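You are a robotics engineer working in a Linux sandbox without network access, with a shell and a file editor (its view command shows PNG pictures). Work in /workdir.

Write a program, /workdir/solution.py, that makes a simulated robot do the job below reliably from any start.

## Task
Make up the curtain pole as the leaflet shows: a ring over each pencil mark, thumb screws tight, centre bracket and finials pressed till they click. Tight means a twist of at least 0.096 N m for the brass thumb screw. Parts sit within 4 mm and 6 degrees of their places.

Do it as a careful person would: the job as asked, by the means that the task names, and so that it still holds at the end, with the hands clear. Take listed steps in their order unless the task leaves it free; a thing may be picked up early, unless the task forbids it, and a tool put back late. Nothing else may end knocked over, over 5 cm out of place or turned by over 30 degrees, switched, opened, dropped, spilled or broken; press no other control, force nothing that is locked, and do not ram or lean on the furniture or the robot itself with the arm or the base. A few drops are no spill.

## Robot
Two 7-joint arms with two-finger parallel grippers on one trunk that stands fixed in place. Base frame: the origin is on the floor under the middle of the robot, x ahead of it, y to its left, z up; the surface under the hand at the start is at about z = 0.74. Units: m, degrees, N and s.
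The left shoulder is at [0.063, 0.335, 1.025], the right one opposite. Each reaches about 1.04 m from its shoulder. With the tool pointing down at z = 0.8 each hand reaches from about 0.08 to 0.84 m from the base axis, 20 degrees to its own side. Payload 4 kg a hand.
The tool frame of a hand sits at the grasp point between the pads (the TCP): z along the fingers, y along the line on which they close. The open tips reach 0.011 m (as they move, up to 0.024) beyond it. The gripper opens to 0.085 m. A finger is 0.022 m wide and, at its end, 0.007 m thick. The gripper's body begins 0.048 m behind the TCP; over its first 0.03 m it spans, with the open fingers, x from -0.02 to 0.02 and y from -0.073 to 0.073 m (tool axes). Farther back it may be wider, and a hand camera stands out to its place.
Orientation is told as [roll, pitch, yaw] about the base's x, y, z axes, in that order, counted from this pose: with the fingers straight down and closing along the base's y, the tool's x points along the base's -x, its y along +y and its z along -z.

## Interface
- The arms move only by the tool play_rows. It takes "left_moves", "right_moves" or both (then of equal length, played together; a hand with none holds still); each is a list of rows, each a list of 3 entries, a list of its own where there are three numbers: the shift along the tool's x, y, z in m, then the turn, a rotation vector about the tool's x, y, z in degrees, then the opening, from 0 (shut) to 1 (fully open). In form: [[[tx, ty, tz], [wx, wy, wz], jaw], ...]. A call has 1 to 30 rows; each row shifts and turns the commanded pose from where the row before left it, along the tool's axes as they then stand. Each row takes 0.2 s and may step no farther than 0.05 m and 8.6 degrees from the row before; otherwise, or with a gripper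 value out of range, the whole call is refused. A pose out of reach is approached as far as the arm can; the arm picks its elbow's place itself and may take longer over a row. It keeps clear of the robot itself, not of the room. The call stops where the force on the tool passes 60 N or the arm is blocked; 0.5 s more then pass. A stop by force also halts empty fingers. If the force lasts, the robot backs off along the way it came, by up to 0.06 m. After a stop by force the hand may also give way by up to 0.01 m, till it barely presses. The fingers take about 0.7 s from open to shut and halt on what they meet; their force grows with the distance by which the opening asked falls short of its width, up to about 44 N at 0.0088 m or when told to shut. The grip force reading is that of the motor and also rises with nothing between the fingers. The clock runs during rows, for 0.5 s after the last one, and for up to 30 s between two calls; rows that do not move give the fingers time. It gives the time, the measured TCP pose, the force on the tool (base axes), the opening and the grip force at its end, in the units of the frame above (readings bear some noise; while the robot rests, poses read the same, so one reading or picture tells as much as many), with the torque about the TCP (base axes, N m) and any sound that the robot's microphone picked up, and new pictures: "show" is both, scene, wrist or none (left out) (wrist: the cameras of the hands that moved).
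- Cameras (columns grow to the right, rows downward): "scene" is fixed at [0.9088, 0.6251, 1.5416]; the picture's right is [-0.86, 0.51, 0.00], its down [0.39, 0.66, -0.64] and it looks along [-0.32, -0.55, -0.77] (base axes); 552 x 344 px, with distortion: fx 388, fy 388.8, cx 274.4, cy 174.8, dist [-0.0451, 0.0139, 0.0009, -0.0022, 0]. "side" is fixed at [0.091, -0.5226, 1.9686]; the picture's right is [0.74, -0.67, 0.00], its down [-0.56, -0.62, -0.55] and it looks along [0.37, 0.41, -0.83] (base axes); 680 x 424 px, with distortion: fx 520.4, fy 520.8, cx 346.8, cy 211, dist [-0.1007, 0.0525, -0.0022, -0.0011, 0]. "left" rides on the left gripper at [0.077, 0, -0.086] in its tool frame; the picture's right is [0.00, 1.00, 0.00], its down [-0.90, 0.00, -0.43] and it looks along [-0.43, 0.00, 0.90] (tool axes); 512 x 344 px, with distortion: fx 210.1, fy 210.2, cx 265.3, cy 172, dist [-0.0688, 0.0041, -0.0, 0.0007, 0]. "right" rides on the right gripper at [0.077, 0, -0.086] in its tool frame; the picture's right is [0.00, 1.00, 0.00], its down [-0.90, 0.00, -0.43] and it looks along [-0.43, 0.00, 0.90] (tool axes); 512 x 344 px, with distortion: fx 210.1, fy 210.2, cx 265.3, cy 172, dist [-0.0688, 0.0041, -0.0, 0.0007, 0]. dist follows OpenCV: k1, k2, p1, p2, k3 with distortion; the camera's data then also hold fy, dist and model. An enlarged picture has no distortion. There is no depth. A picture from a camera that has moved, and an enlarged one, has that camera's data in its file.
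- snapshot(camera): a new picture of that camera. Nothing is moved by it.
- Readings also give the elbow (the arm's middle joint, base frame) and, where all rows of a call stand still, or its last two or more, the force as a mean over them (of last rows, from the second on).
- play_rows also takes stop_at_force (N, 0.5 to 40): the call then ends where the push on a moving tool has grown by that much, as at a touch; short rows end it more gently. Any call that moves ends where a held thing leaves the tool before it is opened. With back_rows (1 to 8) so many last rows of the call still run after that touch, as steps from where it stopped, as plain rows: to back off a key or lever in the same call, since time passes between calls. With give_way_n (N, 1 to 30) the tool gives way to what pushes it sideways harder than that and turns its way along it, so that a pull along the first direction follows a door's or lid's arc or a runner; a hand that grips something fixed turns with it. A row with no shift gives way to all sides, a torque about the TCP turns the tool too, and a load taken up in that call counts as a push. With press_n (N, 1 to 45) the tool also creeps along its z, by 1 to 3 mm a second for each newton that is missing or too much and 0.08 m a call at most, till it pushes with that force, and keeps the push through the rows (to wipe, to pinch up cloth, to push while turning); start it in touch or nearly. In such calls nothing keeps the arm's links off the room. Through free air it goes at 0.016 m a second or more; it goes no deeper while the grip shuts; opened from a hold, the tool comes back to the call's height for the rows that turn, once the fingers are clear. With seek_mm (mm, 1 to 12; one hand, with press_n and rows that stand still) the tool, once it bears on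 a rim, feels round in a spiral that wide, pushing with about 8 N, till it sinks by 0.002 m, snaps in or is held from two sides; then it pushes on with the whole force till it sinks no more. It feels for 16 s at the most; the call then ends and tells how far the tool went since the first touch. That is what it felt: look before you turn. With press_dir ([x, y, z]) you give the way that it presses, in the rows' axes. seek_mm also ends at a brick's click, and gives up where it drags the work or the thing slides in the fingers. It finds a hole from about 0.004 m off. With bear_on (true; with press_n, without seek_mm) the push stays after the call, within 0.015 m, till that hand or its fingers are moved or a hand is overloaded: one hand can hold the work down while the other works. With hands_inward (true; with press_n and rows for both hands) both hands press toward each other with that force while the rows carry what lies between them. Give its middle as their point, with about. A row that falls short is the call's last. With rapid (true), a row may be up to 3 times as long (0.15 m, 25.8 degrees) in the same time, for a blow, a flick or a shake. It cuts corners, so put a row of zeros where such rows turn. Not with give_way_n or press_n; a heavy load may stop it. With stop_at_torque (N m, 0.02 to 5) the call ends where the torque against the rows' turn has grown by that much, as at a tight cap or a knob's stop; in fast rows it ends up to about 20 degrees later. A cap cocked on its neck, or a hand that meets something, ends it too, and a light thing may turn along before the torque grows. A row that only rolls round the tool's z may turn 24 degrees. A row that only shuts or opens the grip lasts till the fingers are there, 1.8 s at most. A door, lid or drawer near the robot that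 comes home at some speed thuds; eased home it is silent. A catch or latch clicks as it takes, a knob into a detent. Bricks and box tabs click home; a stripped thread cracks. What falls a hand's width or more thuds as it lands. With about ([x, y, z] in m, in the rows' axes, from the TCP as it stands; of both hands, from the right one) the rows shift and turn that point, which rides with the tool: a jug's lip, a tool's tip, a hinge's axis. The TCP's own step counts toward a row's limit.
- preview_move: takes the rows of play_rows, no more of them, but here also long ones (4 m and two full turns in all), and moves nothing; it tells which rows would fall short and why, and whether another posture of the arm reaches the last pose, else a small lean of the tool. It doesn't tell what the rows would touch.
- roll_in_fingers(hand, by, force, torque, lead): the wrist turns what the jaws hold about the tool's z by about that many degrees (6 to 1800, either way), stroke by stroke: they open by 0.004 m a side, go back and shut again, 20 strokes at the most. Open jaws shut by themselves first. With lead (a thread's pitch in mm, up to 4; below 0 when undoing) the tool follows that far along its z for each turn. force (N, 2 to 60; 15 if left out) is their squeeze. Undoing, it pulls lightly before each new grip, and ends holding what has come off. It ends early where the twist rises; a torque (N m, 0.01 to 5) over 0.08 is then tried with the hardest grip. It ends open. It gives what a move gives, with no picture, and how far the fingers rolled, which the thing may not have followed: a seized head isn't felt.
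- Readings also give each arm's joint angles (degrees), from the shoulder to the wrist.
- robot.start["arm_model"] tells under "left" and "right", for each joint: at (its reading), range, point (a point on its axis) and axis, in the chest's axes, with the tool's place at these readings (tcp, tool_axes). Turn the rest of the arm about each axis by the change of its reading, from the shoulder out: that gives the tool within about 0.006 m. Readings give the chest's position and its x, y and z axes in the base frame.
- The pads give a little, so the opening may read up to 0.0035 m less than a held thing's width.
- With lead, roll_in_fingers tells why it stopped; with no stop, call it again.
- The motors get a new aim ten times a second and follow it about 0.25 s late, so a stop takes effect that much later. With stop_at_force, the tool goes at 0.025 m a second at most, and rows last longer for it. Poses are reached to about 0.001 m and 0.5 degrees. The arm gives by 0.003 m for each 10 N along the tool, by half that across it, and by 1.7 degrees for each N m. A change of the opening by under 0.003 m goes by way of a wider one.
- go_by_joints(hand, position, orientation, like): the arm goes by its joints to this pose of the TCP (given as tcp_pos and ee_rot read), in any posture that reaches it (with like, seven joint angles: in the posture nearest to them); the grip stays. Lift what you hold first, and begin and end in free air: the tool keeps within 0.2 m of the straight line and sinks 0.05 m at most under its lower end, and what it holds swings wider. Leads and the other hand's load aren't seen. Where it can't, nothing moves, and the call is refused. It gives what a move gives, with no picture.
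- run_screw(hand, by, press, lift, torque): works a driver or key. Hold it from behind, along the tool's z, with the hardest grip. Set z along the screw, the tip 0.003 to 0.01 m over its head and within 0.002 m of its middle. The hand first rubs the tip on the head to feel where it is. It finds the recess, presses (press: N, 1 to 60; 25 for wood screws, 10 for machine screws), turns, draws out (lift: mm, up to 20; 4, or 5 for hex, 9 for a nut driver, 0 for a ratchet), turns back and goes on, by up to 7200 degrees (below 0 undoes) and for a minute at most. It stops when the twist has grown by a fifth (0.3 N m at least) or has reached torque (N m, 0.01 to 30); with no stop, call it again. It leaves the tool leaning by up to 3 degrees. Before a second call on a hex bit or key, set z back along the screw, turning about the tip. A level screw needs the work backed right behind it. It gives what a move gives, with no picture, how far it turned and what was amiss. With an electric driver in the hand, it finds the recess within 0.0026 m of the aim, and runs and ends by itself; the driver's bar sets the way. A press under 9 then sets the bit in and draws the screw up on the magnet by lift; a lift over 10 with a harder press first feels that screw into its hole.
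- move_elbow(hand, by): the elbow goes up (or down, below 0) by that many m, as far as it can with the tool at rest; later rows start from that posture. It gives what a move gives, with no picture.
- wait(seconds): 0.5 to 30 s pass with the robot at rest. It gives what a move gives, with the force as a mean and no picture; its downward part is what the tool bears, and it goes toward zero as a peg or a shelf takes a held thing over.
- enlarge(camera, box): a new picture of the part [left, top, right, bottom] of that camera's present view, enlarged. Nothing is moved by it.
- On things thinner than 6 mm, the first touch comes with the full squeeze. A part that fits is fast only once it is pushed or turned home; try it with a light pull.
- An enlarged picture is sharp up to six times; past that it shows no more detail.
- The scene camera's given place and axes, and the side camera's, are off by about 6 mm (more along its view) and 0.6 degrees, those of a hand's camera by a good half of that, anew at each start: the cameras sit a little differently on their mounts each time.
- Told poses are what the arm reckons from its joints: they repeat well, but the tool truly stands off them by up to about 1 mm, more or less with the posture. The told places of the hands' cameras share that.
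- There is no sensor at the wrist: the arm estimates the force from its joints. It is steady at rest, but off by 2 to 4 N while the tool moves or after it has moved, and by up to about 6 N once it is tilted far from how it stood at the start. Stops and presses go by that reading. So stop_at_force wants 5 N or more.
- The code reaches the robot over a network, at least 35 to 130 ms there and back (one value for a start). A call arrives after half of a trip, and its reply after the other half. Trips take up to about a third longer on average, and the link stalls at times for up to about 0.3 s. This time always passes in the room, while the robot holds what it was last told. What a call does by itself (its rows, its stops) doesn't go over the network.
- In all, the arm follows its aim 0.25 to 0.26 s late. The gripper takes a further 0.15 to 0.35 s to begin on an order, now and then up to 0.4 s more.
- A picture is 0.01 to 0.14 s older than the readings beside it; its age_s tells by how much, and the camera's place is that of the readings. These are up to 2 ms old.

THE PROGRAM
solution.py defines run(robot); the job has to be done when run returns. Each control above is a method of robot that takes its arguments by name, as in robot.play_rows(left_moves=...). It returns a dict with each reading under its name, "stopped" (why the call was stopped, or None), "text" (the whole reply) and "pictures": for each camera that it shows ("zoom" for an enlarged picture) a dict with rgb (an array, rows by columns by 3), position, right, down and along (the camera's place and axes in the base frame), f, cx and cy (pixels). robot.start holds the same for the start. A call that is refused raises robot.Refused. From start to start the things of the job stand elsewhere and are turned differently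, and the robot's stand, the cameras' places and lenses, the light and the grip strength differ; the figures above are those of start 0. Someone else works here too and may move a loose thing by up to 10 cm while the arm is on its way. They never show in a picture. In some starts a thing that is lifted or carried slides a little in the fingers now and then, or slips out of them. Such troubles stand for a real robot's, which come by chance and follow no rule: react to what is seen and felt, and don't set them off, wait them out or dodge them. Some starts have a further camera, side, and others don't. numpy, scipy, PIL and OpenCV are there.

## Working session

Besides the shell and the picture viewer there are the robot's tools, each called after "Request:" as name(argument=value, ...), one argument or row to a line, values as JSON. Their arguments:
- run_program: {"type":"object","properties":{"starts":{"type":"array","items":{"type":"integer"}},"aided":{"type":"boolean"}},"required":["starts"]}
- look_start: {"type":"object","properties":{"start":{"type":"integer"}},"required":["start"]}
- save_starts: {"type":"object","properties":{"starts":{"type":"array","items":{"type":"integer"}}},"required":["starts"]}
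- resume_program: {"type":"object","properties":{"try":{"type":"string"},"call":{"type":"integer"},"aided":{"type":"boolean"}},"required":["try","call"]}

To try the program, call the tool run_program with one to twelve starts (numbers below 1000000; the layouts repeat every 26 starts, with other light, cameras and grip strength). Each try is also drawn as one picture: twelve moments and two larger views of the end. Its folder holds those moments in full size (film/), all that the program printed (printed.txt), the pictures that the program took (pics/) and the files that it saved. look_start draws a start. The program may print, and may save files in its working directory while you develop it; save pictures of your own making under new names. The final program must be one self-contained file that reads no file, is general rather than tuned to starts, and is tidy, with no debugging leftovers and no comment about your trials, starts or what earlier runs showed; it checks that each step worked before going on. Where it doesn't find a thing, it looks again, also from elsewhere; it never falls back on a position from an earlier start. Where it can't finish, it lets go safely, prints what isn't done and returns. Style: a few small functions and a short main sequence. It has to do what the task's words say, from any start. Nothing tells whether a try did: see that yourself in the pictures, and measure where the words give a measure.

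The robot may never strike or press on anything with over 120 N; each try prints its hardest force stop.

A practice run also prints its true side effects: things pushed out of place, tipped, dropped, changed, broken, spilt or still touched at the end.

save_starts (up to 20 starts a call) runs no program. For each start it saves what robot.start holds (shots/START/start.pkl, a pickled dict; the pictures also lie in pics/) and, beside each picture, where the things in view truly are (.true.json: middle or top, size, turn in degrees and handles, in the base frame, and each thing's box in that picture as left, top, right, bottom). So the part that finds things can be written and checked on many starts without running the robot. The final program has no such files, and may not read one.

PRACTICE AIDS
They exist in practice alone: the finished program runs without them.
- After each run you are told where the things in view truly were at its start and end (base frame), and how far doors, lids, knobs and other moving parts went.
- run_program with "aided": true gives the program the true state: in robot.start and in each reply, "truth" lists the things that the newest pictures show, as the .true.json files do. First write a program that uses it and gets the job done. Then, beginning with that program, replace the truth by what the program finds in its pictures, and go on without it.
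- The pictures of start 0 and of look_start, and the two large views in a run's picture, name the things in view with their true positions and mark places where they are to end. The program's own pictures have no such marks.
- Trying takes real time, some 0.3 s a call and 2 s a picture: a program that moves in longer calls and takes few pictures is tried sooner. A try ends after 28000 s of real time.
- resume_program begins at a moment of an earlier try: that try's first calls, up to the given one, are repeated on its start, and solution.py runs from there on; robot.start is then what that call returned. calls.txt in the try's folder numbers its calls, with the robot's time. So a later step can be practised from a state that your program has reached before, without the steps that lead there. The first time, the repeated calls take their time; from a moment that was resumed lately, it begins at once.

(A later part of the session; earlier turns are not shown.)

```bash
cd /workdir/dev; cat g_find.py g_survey.py
```

```text
# ---------------------------------------------------------------- finding things

ON_TABLE = (8, 8, 0.3, 0.1, 0.1, 8)
ANY_WAY = (6, 6, 6, 12, 12, 12)
IN_HAND = (1.5, 0.5, 1.5, 0.7, 1.5, 0.7)
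SLID = (6, 0.5, 6, 1.5, 12, 1.5)
NEARBY = [shift(x=0.005 * e) for e in ENDS] + [shift(y=0.008 * k * e) for k in (1, 2, 3) for e in ENDS]


def accept(thing, T, agreement, count, least=0.5):
    """Where the pictures agree with a thing's model, its pose is brought up to date."""
    agrees = agreement > least and count > 20
    if agrees:
        thing.pose = T
    return agrees


def refit(pictures, thing, spread, reach, frame=None):
    return accept(thing, *fit(pictures, thing, spread, reach, frame))


def see_standing(arm, thing, reach):
    spread = (5, 5, 1, 2, 2, 5) if thing.kind is RING else ON_TABLE
    picture = arm.look(apply(thing.pose, thing.kind.corners), 0.003 + reach)
    return refit([picture], thing, spread, reach, pose(thing.middle))


def see_seam(picture, ring):
    """Turn a ring's model about its axis by the dark seam that crosses its wire opposite the eyelet.
    Gives whether the seam was seen; far from where it is expected, it has to show plainly."""
    eye = apply(inv(picture.view @ ring.pose), (0, 0, 0))
    a = np.arctan2(eye[0], eye[2]) + np.radians(np.arange(-62, 62.1, 0.5))
    out = np.c_[np.sin(a), 0 * a, np.cos(a)]
    side = unit(out * (out @ eye - RING_RADIUS)[:, None] + Y * eye[1])
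    across = np.cross(side, np.cross(Y, out))
    skin = np.stack([RING_RADIUS * out + RING_WIRE * unit(side + k * across) for k in np.linspace(-0.5, 0.5, 5)])
    uv = picture.pixels(apply(picture.view @ ring.pose, skin))
    level = np.log(picture.colours(uv)[..., :2].sum(2) + 10)
    dips = (ndimage.grey_closing(np.pad(level, ((0, 0), (9, 9)), "edge"), (1, 11))[:, 9:-9] - level)
    dip = np.median(dips * ~picture.under(picture.blind, uv), axis=0) * np.where(out[:, 2] > 0.9, 1, 0.4)
    log('    seam', round(np.degrees(a[dip.argmax()]), 1), round(float(dip.max()), 2))
    if dip.max() > 0.12:
        ring.pose = ring.pose @ turn(Y, np.degrees(a[dip.argmax()]))
    return dip.max() > 0.12


def see_load(arm):
    """Look at the thing in the fingers, allowing that it may have slid or swung about the line on which they close."""
    thing, frame = arm.load, arm.pose @ shift(z=0.012)
    near = box((0, 30, 0), (16, 60, 16)) if thing.kind is POLE else thing.kind.corners
    picture = arm.look(apply(thing.pose, near), 0.009)
    firm, slid = fit([picture], thing, IN_HAND, 0.004, frame), fit([picture], thing, SLID, 0.012, frame)
    seen = accept(thing, *(slid if slid[1] > firm[1] + 0.08 else firm))
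    if seen and thing.kind is RING:
        see_seam(picture, thing)
    return seen


def fits_from(pictures, thing, spread, frame, offsets):
    """Fits that begin at the believed pose and at these offsets from it (in the frame); the best comes first."""
    believed, fits = thing.pose, []
    for offset in [UPRIGHT] + offsets:
        if not fits or fits[0][1] < 0.96:
            thing.pose = frame @ offset @ inv(frame) @ believed
            fits.append(fit(pictures, thing, spread, 0.004, frame @ offset))
    thing.pose = believed
    return sorted(fits, key=lambda f: -f[1] * min(f[2] / (0.7 * fits[0][2] + 1), 1) - 0.04 * (f is fits[0]))


def check_batten(arm, y):
    """Look at the batten around this place along it. Its long edges agree anywhere, so the best fit must stand out."""
    batten = arm.cell.batten
    picture = arm.look(apply(batten.pose, box((0, 1000 * np.clip(y, -0.17, 0.17), 22), (75, 160, 0))), 0.007)
    fits = fits_from([picture], batten, (3, 3, 0.3, 0.03, 0.03, 0.6), batten.pose @ shift(y=y), NEARBY)
    least = np.clip(fits[len(fits) // 2][1] + 0.2, 0.45, 0.7)
    expect(accept(batten, *fits[0], least), "the batten is not where it was")


def batten_pictures(arm):
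    """Close pictures of the batten from several sides."""
    cell, pictures = arm.cell, []
    middle = cell.batten.pose @ shift(0, 0.06 * arm.out, PLATE_TOP)
    for heading, lean, distance in ((0, 30, 0.22), (-50, 50, 0.24), (0, 65, 0.26), (45, 50, 0.24)):
        try:
            arm.travel(viewpoint(middle[:3, 3], yaw_of(middle) + heading * arm.out, lean, distance))
        except Trouble:
            continue
        pictures.append(arm.look(apply(middle, box((0, 0, 0), (60, 230, 0)))))
    return pictures


# ---------------------------------------------------------------- taking stock of the table

OVERHEAD, IN_FRONT = (0.6, 25), (0.485, 33)      # x and lean of a hand that looks down on the table
VIEWS = [(y, *stand) for ys, stand in (((-0.02, 0.12, 0.26, 0.4), OVERHEAD), ((0.24, 0.04), IN_FRONT),
                                       ((-0.1, -0.24, -0.38, -0.52), OVERHEAD), ((-0.5, -0.2), IN_FRONT)) for y in ys]
CELL, CORNER, CELLS = 0.003, np.array([0.2, -1.1, 0.0015]), (28, 680, 370)      # a grid over the table; z, y, x
ANYTHING, BLACK, BRASS, WIRE, BARE = range(5)
LEAST_LIKENESS = 0.27
STOCK = {BATTEN: (1, ANYTHING), RACK: (1, ANYTHING), CRADLE: (1, ANYTHING), BLOCK: (1, ANYTHING), POLE: (2, BLACK),
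         CENTRE: (1, BLACK), END: (2, BLACK), FINIAL: (2, BRASS), RING: (6, WIRE), SCREW: (2, BRASS)}


def ramp(values, low, high):
    return np.clip((values - low) / (high - low), 0, 1)


def places_of(cells):
    """The x and y of cells of the grid's lowest layer, given by their numbers."""
    return CORNER[:2] + CELL * np.stack(np.divmod(cells, CELLS[2])[::-1], axis=-1)


def short_lines(level):
    """Thin dark lines in an image, without those that run straight across it for longer than a ring is wide."""
    lines = ramp(cv2.morphologyEx(level, cv2.MORPH_BLACKHAT, np.ones((7, 7), np.uint8)), 0.15, 0.5)
    bars = [cv2.line(np.zeros((49, 49), np.uint8), (0, 24 - k), (48, 24 + k), 1) for k in range(-16, 17)]
    long = np.max([cv2.morphologyEx(cv2.dilate(lines, None), cv2.MORPH_OPEN, bar) for bar in bars], axis=0)
    return np.maximum(lines - long, 0)


def materials(picture):
    """How far each pixel shows anything, black metal, brass, thin wire or the bare table, judged by the table's colour."""
    level = np.log(cv2.GaussianBlur(picture.rgb, (0, 0), 0.7) + 4)
    table = np.median(level[level[..., 2] >= np.quantile(level[..., 2], 0.75)], axis=0)
    red, green, blue = np.moveaxis(level - table, -1, 0).astype(np.float32)
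    black = ramp(-green, 0.55, 0.95) * ramp(red - blue, 0.45, 0.25)
    return np.array([np.maximum(black, ramp(red - blue, 0.1, 0.25)), black, ramp(green - (red + blue) / 2, 0.06, 0.16),
                     short_lines(2 * blue - red), ramp(green, -0.5, -0.3) * ramp(np.abs(red - blue), 0.16, 0.08)])


@functools.lru_cache(None)
def points_within(kind):
    """Some points spread through a kind's body, about its middle."""
    points = np.random.default_rng(0).uniform(kind.corners.min(0), kind.corners.max(0), (3000, 3))
    faces = [ConvexHull(solid, qhull_options="QJ").equations for solid in kind.solids]
    return points[np.any([(points @ f[:, :3].T + f[:, 3]).max(1) < -0.0007 for f in faces], axis=0)][:120] - kind.middle


class Overview:
    """Pictures of the table from above. What has been found in them is struck out, so that it is found only once."""

    def __init__(self, pictures):
        self.pictures, self.top = pictures, None
        self.shows = [materials(p) for p in pictures]
        self.open = [np.float32([1 - p.blind] * 4) for p in pictures]

    def find_table(self):
        """The outline of the table top."""
        bare = np.max([self.level(p, shows[BARE], 0) for p, shows in zip(self.pictures, self.shows)], axis=0)
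        bare = cv2.morphologyEx(np.uint8(bare > 0.5), cv2.MORPH_OPEN, np.ones((3, 3), np.uint8))
        rim = max(cv2.findContours(bare, cv2.RETR_EXTERNAL, cv2.CHAIN_APPROX_SIMPLE)[0], key=cv2.contourArea)
        self.top = cv2.fillConvexPoly(np.zeros_like(bare), cv2.convexHull(rim), 1) > 0
        return np.float32(CORNER[:2] + CELL * cv2.convexHull(rim)[:, 0])

    @staticmethod
    def level(picture, image, layer):
        """An image as it would lie on one layer of the grid."""
        M = picture.view @ pose(CORNER + (0, 0, TABLE + CELL * layer))
        lens = [[picture.f, 0, picture.centre[0]], [0, picture.f, picture.centre[1]], [0, 0, 1]]
        return cv2.warpPerspective(image, lens @ (M[:3, [0, 1, 3]] * (CELL, CELL, 1)), CELLS[:0:-1],
                                   flags=cv2.INTER_LINEAR | cv2.WARP_INVERSE_MAP)

    def strike(self, thing):
        """Wood is left open to the search for metal, which may lie on it."""
        wooden = STOCK[thing.kind][1] == ANYTHING
        for picture, weights in zip(self.pictures, self.open):
            weights[ANYTHING if wooden else slice(None), picture.paint(thing.kind.body, thing.pose, 0.0015) > 0] = 0
            weights[:, picture.paint(thing.kind.dark, thing.pose, 0.0015) > 0] = 0

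    def carve(self, material):
        """For each cell of the grid, the share of the pictures that show this material there."""
        images = [np.dstack([shows[material] * w[material], w[material]]) for shows, w in zip(self.shows, self.open)]
        sums = np.array([sum(self.level(p, image, k) for p, image in zip(self.pictures, images)) for k in range(CELLS[0])])
        return (sums[..., 0] + 0.1) / (sums[..., 1] + 0.3) * self.top

    def likeness(self, kind, T, material):
        """How much more of the material lies within a thing's outline than just around it."""
        sums = np.full((2, 2), 1e-3) * (0, 1)
        for picture, shows, weights in zip(self.pictures, self.shows, self.open):
            mask = picture.paint(kind.solids, T)
            for k, region in enumerate((mask > 0, cv2.dilate(mask, np.ones((7, 7), np.uint8)) > mask)):
                sums[k] += shows[material][region] @ weights[material][region], weights[material][region].sum()
        return sums[0, 0] / (sums[0, 1] + 20) - sums[1, 0] / sums[1, 1]

    def guesses(self, kind, rest, filled, starts):
        """The poses in which a thing, resting so over one of these cells, lies best within the filled cells."""
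        within, found = points_within(kind), []
        for yaw in yaws(kind, rest, np.clip(0.5 / np.ptp(within, axis=0).max(), 2, 15)):
            x, y, z = np.round((apply(turn(Z, yaw) @ rest, within) - CORNER * Z) / CELL).astype(int).T
            steps = (np.clip(z, 0, CELLS[0] - 1) * CELLS[1] + y) * CELLS[2] + x
            likely = starts[np.argsort(filled.take(starts[:, None] + steps[:12], mode="clip").sum(1))[-400:]]
            shares = filled.take(likely[:, None] + steps, mode="clip").mean(1)
            found += [(shares[k], likely[k], yaw) for k in np.argsort(shares)[-16:]]
        return [standing(*places_of(cell), TABLE, yaw) @ rest @ pose(-kind.middle) for _, cell, yaw in sorted(found)[-16:]]

    @staticmethod
    def guesses_askew(kind, filled):
        """The same for a thing that lies any way at all: many poses at random, bettered by ever smaller random steps."""
        within, chance = points_within(kind) / CELL, np.random.default_rng(0)
        filled = filled - ndimage.uniform_filter(filled, (1, 31, 31))
        cells = np.argwhere(filled > 0.7 * filled.max())[:, ::-1]
        turned = Rotation.from_quat(chance.normal(size=(4000, 4))).as_matrix()
        places = chance.choice(cells, 4000) - np.einsum("nij,nj->ni", turned, chance.choice(within, 4000))
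        shares = np.zeros(4000)
        for step in np.geomspace(1.5, 0.2, 60):
            tilts = Rotation.from_rotvec(chance.normal(size=places.shape) * step / np.abs(within).max()).as_matrix()
            new_turned, new_places = tilts @ turned, places + chance.normal(size=places.shape) * step / 2
            points = new_turned @ within.T + new_places[..., None]
            new_shares = ndimage.map_coordinates(filled, points.transpose(1, 0, 2)[::-1], order=1).mean(1)
            better = new_shares > shares
            turned[better], places[better], shares[better] = new_turned[better], new_places[better], new_shares[better]
            kept = np.argsort(-shares)[:max(int(0.9 * len(shares)), 24)]
            turned, places, shares = turned[kept], places[kept], shares[kept]
        return [pose(CORNER + TABLE * Z + CELL * p, R) @ pose(-kind.middle) for p, R in zip(places, turned)]

    def refined(self, kind, guesses, material, spread=ON_TABLE):
        """The likeness and the pose of the best guess, fitted to the nearest pictures."""
        best = max(((self.likeness(kind, T, material), T) for T in guesses), key=first)
        thing = Thing(kind, best[1])
        near = sorted(self.pictures, key=lambda p: abs(p.tool[1, 3] - thing.middle[1]))[:7 if kind is BATTEN else 4]
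        fitted = fit(near, thing, spread, 0.012 if kind in (BATTEN, POLE) else 0.004, pose(thing.middle))[0]
        return max(best, (self.likeness(kind, fitted, material) + 0.04, fitted), key=first)

    def find(self, kind):
        """The thing of this kind that shows best, if any; its rivals are the resting poses that show about as well."""
        material = STOCK[kind][1]
        filled = self.carve(material)
        starts = np.flatnonzero(ndimage.maximum_filter(filled[:20].max(0), 15 if kind is RING else 3) > 0.5)
        if not len(starts):
            return None
        best, T = max((self.refined(kind, self.guesses(kind, rest, filled, starts), material) for rest in kind.rests), key=first)
        thing = Thing(kind, T)
        if material != ANYTHING:
            likeness, T = self.refined(kind, self.guesses_askew(kind, filled), material, ANY_WAY)
            log('      askew', round(float(best), 2), round(float(likeness), 2))
            if likeness > best + 0.04:
                best, thing.pose, thing.doubtful = likeness, T, True
            nearest = starts[np.argsort(np.linalg.norm(places_of(starts) - thing.middle[:2], axis=1))[:100]]
            rivals = [self.refined(kind, self.guesses(kind, rest, filled, nearest), material) for rest in kind.rests]
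            thing.rivals = [T for likeness, T in rivals if likeness > best - 0.12]
            thing.doubtful |= len(thing.rivals) > 1
        log('   ', kind.name, round(float(best), 2), np.round(thing.middle, 3), thing.doubtful, len(thing.rivals))
        return thing if best > LEAST_LIKENESS else None

    def held_by(self, holder):
        """The rings that stand in the rack, or the half poles that lie in the cradle."""
        kind, material = (RING, BRASS) if holder.kind is RACK else (POLE, BLACK)
        found = [self.refined(kind, [T], material) for T in slots_of(holder)]
        log('    slots', [round(float(s), 2) for s, _ in found])
        return [Thing(kind, T, rivals=[T]) for likeness, T in found if likeness > LEAST_LIKENESS]


def above(cell, y, x, lean):
    """Bring the nearer hand's camera over the table; gives the arm."""
    arm = cell.arms["left" if y > -0.06 else "right"]
    arm.other.park()
    arm.travel(shift(x, np.clip(y, min(VIEWS)[0], max(VIEWS)[0]), 1.03) @ leaning(0, lean))
    return arm


def overview_pictures(cell):
    pictures = []
    for view in VIEWS:
        arm = above(cell, *view)
        pictures.append(arm.picture((92, 4, 440, 238)))
        if arm.load:
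            pictures[-1].paint(arm.load.kind.body, arm.load.pose, 0.01, pictures[-1].blind)
    return pictures


def spigot_shows(pictures, T):
    """How much detail the pictures show where a half pole at T would have its spigot."""
    detail = [np.abs(cv2.Laplacian(np.log(cv2.GaussianBlur(p.rgb[..., 1], (0, 0), 1.5) + 10), -1))
              [p.paint([box((0, 210, 0), (10, 10, 4))], T) > p.blind] for p in pictures]
    return np.concatenate(detail + [[0]]).mean()


def roll_of(cell, pictures, ring):
    """A lying ring's pose with its eyelet where brass shows beside the hoop; a standing ring has it down."""
    rolled = [ring.pose @ turn(Y, degrees) for degrees in range(0, 360, 5)]
    if abs(ring.pose[2, 1]) < 0.35:
        return max(rolled, key=lambda T: T[2, 2])
    view = Overview(pictures)
    for thing in cell.things:
        view.strike(thing)
    log('    eyelet', np.round([view.likeness(EYELET, T, BRASS) for T in rolled[::2]], 1))
    return max(rolled, key=lambda T: view.likeness(EYELET, T, BRASS))


def look_closer(cell, thing):
    """Settle by three enlarged pictures how a thing lies, and which way round if it is a half pole or a ring."""
    points, step = apply(thing.pose, thing.kind.corners), 0.04 if thing.kind is POLE else 0.16
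    views = ((step, 0.64, 25), (0, *IN_FRONT), (-step, 0.58, 25))
    pictures = [above(cell, thing.middle[1] + aside, *stand).look(points, 0.02) for aside, *stand in views]
    believed, frame = thing.pose, pose(thing.middle)
    trials = [(T, ON_TABLE, 0) for T in thing.rivals] + [(T, ANY_WAY, 0.1) for T in [believed] + thing.rivals]
    fits = [(fit(pictures, thing, spread, 0.007, frame, slack=0.0015), handicap) for thing.pose, spread, handicap in trials]
    thing.pose = believed
    accept(thing, *max(fits, key=lambda pair: pair[0][1] - pair[1])[0])
    if thing.kind is RING:
        thing.pose = roll_of(cell, pictures, thing)
    if thing.kind is POLE:
        thing.pose = max(thing.pose, thing.pose @ shift(y=0.2015) @ turn(Z, 180), key=lambda T: spigot_shows(pictures, T))
    log('    CLOSER', thing.kind.name, np.round(thing.middle, 4), np.round(thing.pose[:3, 1], 2), np.round(thing.pose[:3, 2], 2))


def take_stock(cell, pictures):
    """Find the batten and all loose things anew; what is seated on the batten or held in a hand is kept.
    A part that was missed in its place is given up there only if it turns up on the table."""
    view = Overview(pictures)
    cell.table = view.find_table()
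    (cell.front, cell.right), cell.left = cell.table.min(0), cell.table[:, 1].max()
    batten = view.find(BATTEN)
    expect(batten, "the batten is not to be seen")
    cell.batten = cell.batten or batten
    cell.batten.pose = batten.pose @ turn(Z, 180 * (batten.pose[0, 0] < 0))
    missed = [t for t in cell.seated() if t.missing]
    cell.things = [cell.batten] + [t for t in cell.things if t.carrier and t not in missed]
    for thing in [cell.batten] + cell.seated():
        view.strike(thing)
    for kind, (count, _) in STOCK.items():
        while sum(t.kind is kind for t in cell.things) < count and (thing := view.find(kind)):
            for found in (view.held_by(thing) if kind in (RACK, CRADLE) else []) + [thing]:
                cell.things.append(found)
                view.strike(found)
        cell.things += [t for t in missed if t.kind is kind][:max(count - sum(t.kind is kind for t in cell.things), 0)]


def settle_doubts(cell, kinds):
    """Look closer at the loose things of these kinds, and at all that the overview left in doubt."""
    for thing in cell.things:
        if thing.carrier is None and (thing.doubtful or thing.kind in kinds):
            look_closer(cell, thing)


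def get_ready(cell):
    """Find everything, and learn from the batten how the hand cameras sit on their mounts."""
    pictures = overview_pictures(cell)
    take_stock(cell, pictures)
    close = []
    for arm in cell.arms.values():
        arm.other.park()
        close += batten_pictures(arm)
    agreement = calibrate(cell, close)
    log('CAL', agreement, len(close))
    expect(agreement > 0.7, "the batten does not look as it should")
    take_stock(cell, pictures)
    settle_doubts(cell, [POLE])
```

```bash
cd /workdir/dev; cat h_hold.py k_main.py
```

```text
# ---------------------------------------------------------------- planning how to take and bring parts

class Grip:
    """A tool pose in a part's frame: the tips reach `beyond` the point, which lies `aside` of the pads' middle."""

    def __init__(self, point, heading, lean, width, beyond, aside=0.0):
        self.pose = pose(point) @ leaning(heading, lean) @ shift(-aside, 0, beyond - tip_reach(width))
        self.width, self.wide, self.eased = width, min(width + 0.014, FULL_GAP), width + 0.008

    def coming(self, T):
        """Tool poses and openings for taking the part from T and lifting it."""
        tool = T @ self.pose
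        return [tool @ shift(z=-0.07), tool, shift(z=0.06) @ tool], [self.wide, self.width]

    def bringing(self, path, S):
        """Tool poses and openings for taking the part, turned by S, along a path from above, and leaving it there."""
        tools = [T @ S @ self.pose for T in path]
        return [shift(z=0.04) @ tools[0]] + tools + [tools[-1] @ shift(z=-0.06)], [self.width] * len(path) + [self.eased]


def across_ring(roll, lean, depth):
    """A grip on the outside of a ring, with the pads' corners this deep behind its plane."""
    inset = depth / (np.sin(np.radians(lean)) + np.cos(np.radians(lean)))
    grip = Grip((0, 0, 0), 90, lean, 2 * (RING_RADIUS + RING_WIRE), inset, (0.011 - inset) * (lean < 90))
    grip.pose = turn(Y, roll) @ grip.pose
    return grip


def turns(axis, step):
    return [turn(axis, a) for a in range(0, 360, step)]


# Grips in order of preference; the later ones also suit a part that lies on its side or stands on its head.
# Spare grips serve only to move a part to where it can be taken better.
CENTRE.grips = ([Grip((0, 0, 0.068), 0, lean, 0.072, 0.016) for lean in (32, 42, 20, 52, 62, 5)]
                + [Grip((0, 0, 0.068), 0, lean, 0.072, 0.005) for lean in (60, 122)])
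POLE.grips = [Grip((0, 0.09, 0), -90, lean, 0.016, beyond)
              for lean, beyond in ((30, 0.008), (15, 0.008), (0, 0.008), (15, 0.003), (0, 0.0055))]
SCREW.grips = ([Grip((0, 0, 0.0115), 0, lean, 0.02, 0.0, -0.011) for lean in (45, 55, 35)]
               + [Grip((0, 0, 0.0115), 0, 0, 0.02, 0.0), Grip((0, 0, 0.0145), 0, 55, 0.02, 0.002),
                  Grip((0, 0, 0.0085), 0, -120, 0.02, 0.003)])
RING.grips = ([Grip((0, 0, 0), 0, lean, 0.005, -0.0145) for lean in (55, 65)]
              + [Grip((0, 0, 0), 0, lean, 0.005, beyond, aside) for lean, beyond, aside in
                 ((42, -0.0125, 0.012), (30, -0.0085, 0.02), (18, -0.006, 0.023))])
RING.spare = [across_ring(roll, lean, depth) for depth in (0.005, 0.0022) for lean in (55, 90, 40)
              for roll in (0, 30, -30, 60, -60, 120, -120, 150, -150, 180)]
END.grips = ([Grip((0, 0, 0.031), 0, lean, 0.014, 0.010) for lean in (62, 70, 55)]
             + [Grip((0, 0, 0.06), 0, lean, 0.014, 0.012) for lean in (5, 25, 40)]
             + [Grip((0, 0, 0.031), heading, 62, 0.014, 0.005) for heading in (0, 90)])
END.spare = [Grip((0, 0, 0.066), 90, lean, 0.0274, 0.009) for lean in (20, 40)]
FINIAL.grips = ([Grip((0, 0, 0.0335), 0, lean, 0.0325, 0.013) for lean in (-35, -45, 68, 55, -25, 30, 5)]
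                + [Grip((0, 0, 0.0335), 0, lean, 0.0325, 0.007) for lean in (-50, 55)])
CENTRE.turns = END.turns = RING.turns = turns(Z, 180)
SCREW.turns = FINIAL.turns = turns(Z, 15)
POLE.turns = turns(Y, 10)

Way = collections.namedtuple("Way", "cost arm grip path there here thing", defaults=(None,) * 6)
NO_WAY = Way(np.inf)
CLEARANCE = shift(z=0.003)       # a part may be let go this far over its resting place if the fingers are in the way


def cheapest(ways):
    return min(ways, key=lambda way: way.cost, default=NO_WAY)


def rated_grips(kind, spare):
    """Grips with a cost for their rank."""
    return [(0.4 * k, g) for k, g in enumerate(kind.grips)] + [(3 + 0.1 * k, g) for k, g in enumerate(kind.spare) if spare]


def easiest(arm, moves, obstacles):
    """The least cost among these moves (each its tool poses and openings), and which move has it."""
    rough = np.array([strain_at(arm.side, tools[-2]) if tools[0][2, 2] < -0.15 else np.inf for tools, _ in moves])
    best = (np.inf, 0)
    for k in np.argsort(rough):
        if rough[k] >= best[0]:
            break
        best = min(best, (arm.cost(*moves[k], obstacles), k))
    return best


def ways_to_bring(thing, path, arms):
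    """The grips with which one of the arms can take the thing along the path."""
    kind, obstacles, ways = thing.kind, arms[0].cell.obstacles([thing]), []
    for arm, (rating, grip) in itertools.product(arms, rated_grips(kind, spare=len(path) == 1)):
        cost, k = easiest(arm, [grip.bringing(path, S) for S in kind.turns], obstacles)
        if np.isfinite(cost):
            ways.append(Way(cost + rating, arm, grip, path, kind.turns[k]))
    return sorted(ways, key=lambda way: way.cost)


def way_from(thing, T, ways):
    """The cheapest of these ways whose grip also suits taking the thing from T."""
    best = NO_WAY
    for way in ways:
        if way.cost < best.cost:
            moves = [way.grip.coming(T @ S) for S in thing.kind.turns]
            cost, k = easiest(way.arm, moves, way.arm.cell.obstacles([thing]))
            best = cheapest([best, way._replace(cost=way.cost + cost, here=thing.kind.turns[k], thing=thing)])
    return best


def free_spots(cell, others):
    """A few points on the table, between the two arms, with the most room around them."""
    grid = [(x, y) for x in np.arange(0.54, 0.8, 0.02) for y in np.arange(-0.36, 0.37, 0.02) if cell.on_table(x, y)]
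    room = [gaps_to(others, np.array([[x, y, TABLE + 0.01, 0]])).min() for x, y in grid]
    merit = [min(r, 0.075) - 0.08 * abs(y) - 0.1 * abs(x - 0.64) for r, (x, y) in zip(room, grid)]
    spots = []
    for k in np.argsort(merit)[::-1]:
        if room[k] > 0.03 and all(np.hypot(*np.subtract(grid[k], spot)) > 0.09 for spot in spots):
            spots.append(grid[k])
    return spots[:5]


def resting_places(cell, thing):
    """For each way in which the thing can rest, the poses in which it may be set down for a new grip."""
    kind, others = thing.kind, boxes_of([t for t in cell.things if t is not thing])
    slots = [T for holder in cell.loose({RING: RACK, POLE: CRADLE}.get(kind)) for T in slots_of(holder)]
    slots = [T for T in slots if all(np.linalg.norm(apply(T, kind.middle) - t.middle) > 0.02 for t in cell.loose(kind))]
    spots = free_spots(cell, others)
    places = [[standing(x, y, TABLE, yaw) @ rest @ shift(*-kind.middle) for x, y in spots for yaw in yaws(kind, rest, 30)]
              for rest in kind.rests]
    return [slots] + [[T for T in poses if gaps_to(others, moved_balls(T, kind.balls)).min() > 0.01
                       and all(cell.on_table(x, y) for x, y, _ in apply(T, kind.corners))] for poses in places]


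def way_by_relay(thing, ways, places, relays):
    """The first leg of a way on which the thing is set down and taken anew, up to so many times."""
    arms, best, onward = list(ways[0].arm.cell.arms.values()), NO_WAY, []
    for poses in places:
        for cost, k in sorted((way_from(thing, T, ways).cost, k) for k, T in enumerate(poses))[:12]:
            if cost + 3 < best.cost:
                firsts = [w._replace(cost=w.cost + cost) for w in ways_to_bring(thing, [CLEARANCE @ poses[k]], arms)]
                best = cheapest([best, way_from(thing, thing.pose, firsts)])
                onward += firsts
    if best is NO_WAY and onward and relays > 1:
        one_per_grip = {(way.arm, way.grip): way for way in sorted(onward, key=lambda way: -way.cost)}
        return way_by_relay(thing, sorted(one_per_grip.values(), key=lambda way: way.cost), places, relays - 1)
    return best


def plan(cell, kind, path, arms):
    """How to begin bringing a loose part of this kind along the path: straight there, or first to a resting place."""
    things = cell.loose(kind)
    ways = ways_to_bring(things[0], path, arms) if things else []
    best = cheapest(way_from(thing, thing.pose, ways) for thing in things)
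    if best.cost > 40 and ways:
        relays = (way_by_relay(thing, ways, resting_places(cell, thing), 3) for thing in things)
        relay = next((way for way in relays if way is not NO_WAY), NO_WAY)
        best = cheapest([best, relay._replace(cost=relay.cost + 20)])
    if np.isinf(best.cost):
        raise Trouble(f"no {kind.name} that can be brought to its place")
    return best


# ---------------------------------------------------------------- taking, carrying and leaving parts

def holds(arm):
    return max(0.0015, arm.grip.width - 0.0045) < arm.gap < arm.grip.width + 0.003


def check_grip(arm):
    expect(holds(arm), f"the {arm.side} hand does not hold the part")


def close_on(arm, thing, grip, hold):
    """Come to a thing from 7 cm off, steering by the camera, and shut the fingers with the tool at `hold` on it."""
    arm.open_to(max(grip.wide, 0.05))
    expect(see_standing(arm, thing, 0.012), f"the {thing.kind.name} is not where it was")
    arm.open_to(grip.wide)
    arm.go(thing.pose @ hold @ shift(z=-0.05), thing.pose @ hold)
    expect(see_standing(arm, thing, 0.004), f"the {thing.kind.name} is not between the fingers")
    arm.settle(thing.pose @ hold)
    if thing.kind is RING and abs(thing.pose[2, 1]) > 0.97:      # it lies flat: the tips have to graze what it lies on
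        arm.move(shift(z=-0.002) @ arm.aim)
    arm.open_to(0)
    arm.grip = grip
    check_grip(arm)
    see_standing(arm, thing, 0.002)


def grasp(way):
    arm, thing = way.arm, way.thing
    arm.other.park()
    arm.travel(*way.grip.coming(thing.pose @ way.here)[0])
    close_on(arm, thing, way.grip, way.here @ way.grip.pose)
    thing.pose = thing.pose @ way.here @ inv(way.there)
    thing.ride(arm)


def check_load(arm):
    check_grip(arm)
    expect(see_load(arm), f"the {arm.load.kind.name} has shifted in the fingers")


def let_go(arm, carrier, local):
    thing = arm.load
    arm.open_to(arm.grip.eased)
    thing.carrier, thing.local, arm.lane = carrier, local, []
    arm.go(arm.pose @ shift(z=-0.06))


def set_down(arm, T):
    """Lower the load to the resting place under T; a rack or cradle there is looked at first."""
    check_grip(arm)
    see_load(arm)
    T = inv(CLEARANCE) @ T
    for holder in arm.cell.loose(RACK) + arm.cell.loose(CRADLE):
        if any(apart(T, slot)[0] < 0.002 for slot in slots_of(holder)):
            in_holder = inv(holder.pose) @ T
            see_standing(arm, holder, 0.004)
            T = holder.pose @ in_holder
    arm.settle(shift(z=0.024) @ T @ inv(arm.load.local))
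    arm.move(shift(z=-0.025) @ arm.aim, speed=0.02, stop_at_force=7)
    arm.load.rivals = [T]
    let_go(arm, None, T)


def carry(way):
    arm, lane = way.arm, way.grip.bringing(way.path, way.there)[0]
    grasp(way)
    arm.go(shift(z=0.06) @ arm.aim, speed=0.08)
    check_grip(arm)
    arm.travel(*lane)
    check_grip(arm)
    arm.lane = lane[:-1]


def put_away(arm):
    """Set the load, if there is one, down wherever that can be done with the present grip."""
    thing, grip = arm.load, copy.copy(arm.grip)
    if thing is None:
        return None
    grip.pose = inv(thing.local)
    for poses in resting_places(arm.cell, thing):
        poses = [CLEARANCE @ T @ S for T in poses for S in thing.kind.turns]
        moves = [grip.bringing([T], UPRIGHT) for T in poses]
        cost, k = easiest(arm, moves, arm.cell.obstacles())
        if np.isfinite(cost):
            arm.other.park()
            arm.travel(*moves[k][0])
            return set_down(arm, poses[k])
    raise Trouble(f"nowhere to set the {thing.kind.name} down")


def note_loss(arm):
    """A part that slipped out while it was being fitted may have stayed on the work; any other has to be found anew."""
    cell, lost = arm.cell, arm.load
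    lost.ride(cell.batten)
    lost.missing = True
    if lost.place is not None and abs(lost.local[2, 3] - lost.place[2, 3]) < 0.012 and arm.lane:
        lost.local = shift(y=lost.local[1, 3] - lost.place[1, 3]) @ lost.place
    else:
        cell.things.remove(lost)


def back_off(arm):
    """Take a hand out of the work: with a load, by the way it came; without, straight back."""
    cell, arm.aim = arm.cell, arm.pose
    if arm.load and not holds(arm):
        note_loss(arm)
    if arm.load and arm.load.fast:
        let_go(arm, cell.batten, arm.load.place)
    elif not arm.load:
        if arm.gap > 0.002 and arm.opening == 0:
            arm.open_to(arm.gap + 0.01)
        if gaps_to(cell.obstacles(), moved_balls(arm.pose, arm.balls())).min() < 0.008:
            arm.move(arm.pose @ shift(z=-0.05), speed=0.05, stop_at_force=15)
    elif arm.lane:
        legs = [min(apart(arm.pose, T)[0] for T in along_path(leg, 0.002)) for leg in zip(arm.lane, arm.lane[1:])]
        offset = np.argmin(np.round(legs, 3))
        arm.move(*arm.lane[offset::-1], speed=0.05, stop_at_force=15)
    arm.lane = []


def recover(cell):
    """After a trouble: free both hands, see anew where everything is, and set down what is still held."""
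    for arm in sorted(cell.arms.values(), key=lambda arm: arm.load is None):
        back_off(arm)
    if cell.batten:
        take_stock(cell, overview_pictures(cell))
    for arm in cell.arms.values():
        put_away(arm)
    settle_doubts(cell, [CENTRE, POLE, SCREW, RING, END, FINIAL])


def fetch(cell, kind, path, arms=None):
    """Bring a loose part of this kind to above the start of a path to its place; gives the arm that holds it."""
    for _ in range(5):
        places = [cell.batten.pose @ T for T in path]
        way = plan(cell, kind, places, arms or list(cell.arms.values()))
        carry(way)
        if way.path is places:
            way.thing.place = path[-1]
            check_load(way.arm)
            check_batten(way.arm, path[0][1, 3])
            check_reach(way.arm, path)
            return way.arm
        set_down(way.arm, way.path[0])
    raise Trouble(f"no good grip on the {kind.name}")


def tool_for(arm, local):
    """The tool pose that puts the load at this pose on the batten."""
    return arm.cell.batten.pose @ local @ inv(arm.load.local)


def check_reach(arm, path):
    """The load may sit in the fingers otherwise than was planned: the hand must still be able to bring it along its path."""
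    tools = [tool_for(arm, T) for T in path]
    gaps = gaps_to(arm.cell.obstacles(), moved_balls(along_path(tools), hand_balls(arm.grip.width)))
    log('    REACH', round(arm.strains(tools)[1].min(), 1), round(gaps.min() * 1000, 1))
    expect(np.isfinite(arm.strains(tools)[1].min()) and gaps.min() > -0.002, f"the {arm.load.kind.name} is held awry")


def on_batten(cell, thing):
    return inv(cell.batten.pose) @ thing.pose


def line_up(arm, local):
    """Bring the load to this pose on the batten, look at both from there, and trim."""
    arm.go(tool_for(arm, local))
    check_load(arm)
    check_batten(arm, local[1, 3])
    arm.settle(tool_for(arm, local))


# ---------------------------------------------------------------- the job

TRIES = 6


def leaflet():
    """The steps of the job in their order: what each is called, and how it is done."""
    sides = list(zip(("left", "right"), ENDS))
    return ([("centre bracket", fit_centre_bracket)]
            + [(f"{side} half pole", fit_pole, end) for side, end in sides]
            + [(f"{side} thumb screw", fit_screw, end) for side, end in sides]
            + [(f"{side} ring {k + 1}", hang_ring, end, mark) for side, end in sides for k, mark in enumerate(MARKS)]
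            + [(f"{side} end bracket", fit_end_bracket, end) for side, end in sides]
            + [(f"{side} finial", fit_finial, end) for side, end in sides])


def done(cell, name, action, *arguments):
    """Carry out an action; gives whether it worked, and says why if it did not."""
    try:
        action(*arguments)
    except (Trouble, cell.robot.Refused, np.linalg.LinAlgError) as trouble:
        print(f"{name}: {trouble}")
        return False
    return True


def attempt(cell, name, step, *arguments):
    """Do a step; after a trouble, take stock anew and try again."""
    for tries in range(TRIES):
        if (not tries or done(cell, name, recover, cell)) and done(cell, name, step, cell, *arguments):
            return True
    return False


def withdraw(cell):
    """Leave the hands empty and clear of the work."""
    for action in (back_off, put_away, Arm.park):
        for arm in cell.arms.values():
            done(cell, f"{arm.side} hand", action, arm)


def run(robot):
    cell = Cell(robot)
    checks = [(f"last check of the {name}", *step) for name, *step in leaflet()]
    steps = [("finding the parts", get_ready), ("making room", make_room)] + leaflet() + checks
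    while steps and attempt(cell, *steps[0]):
        steps.pop(0)
    withdraw(cell)
    print("Not done: " + ", ".join(step[0] for step in steps[:len(leaflet())]) if steps else "The curtain pole is made up.")
```

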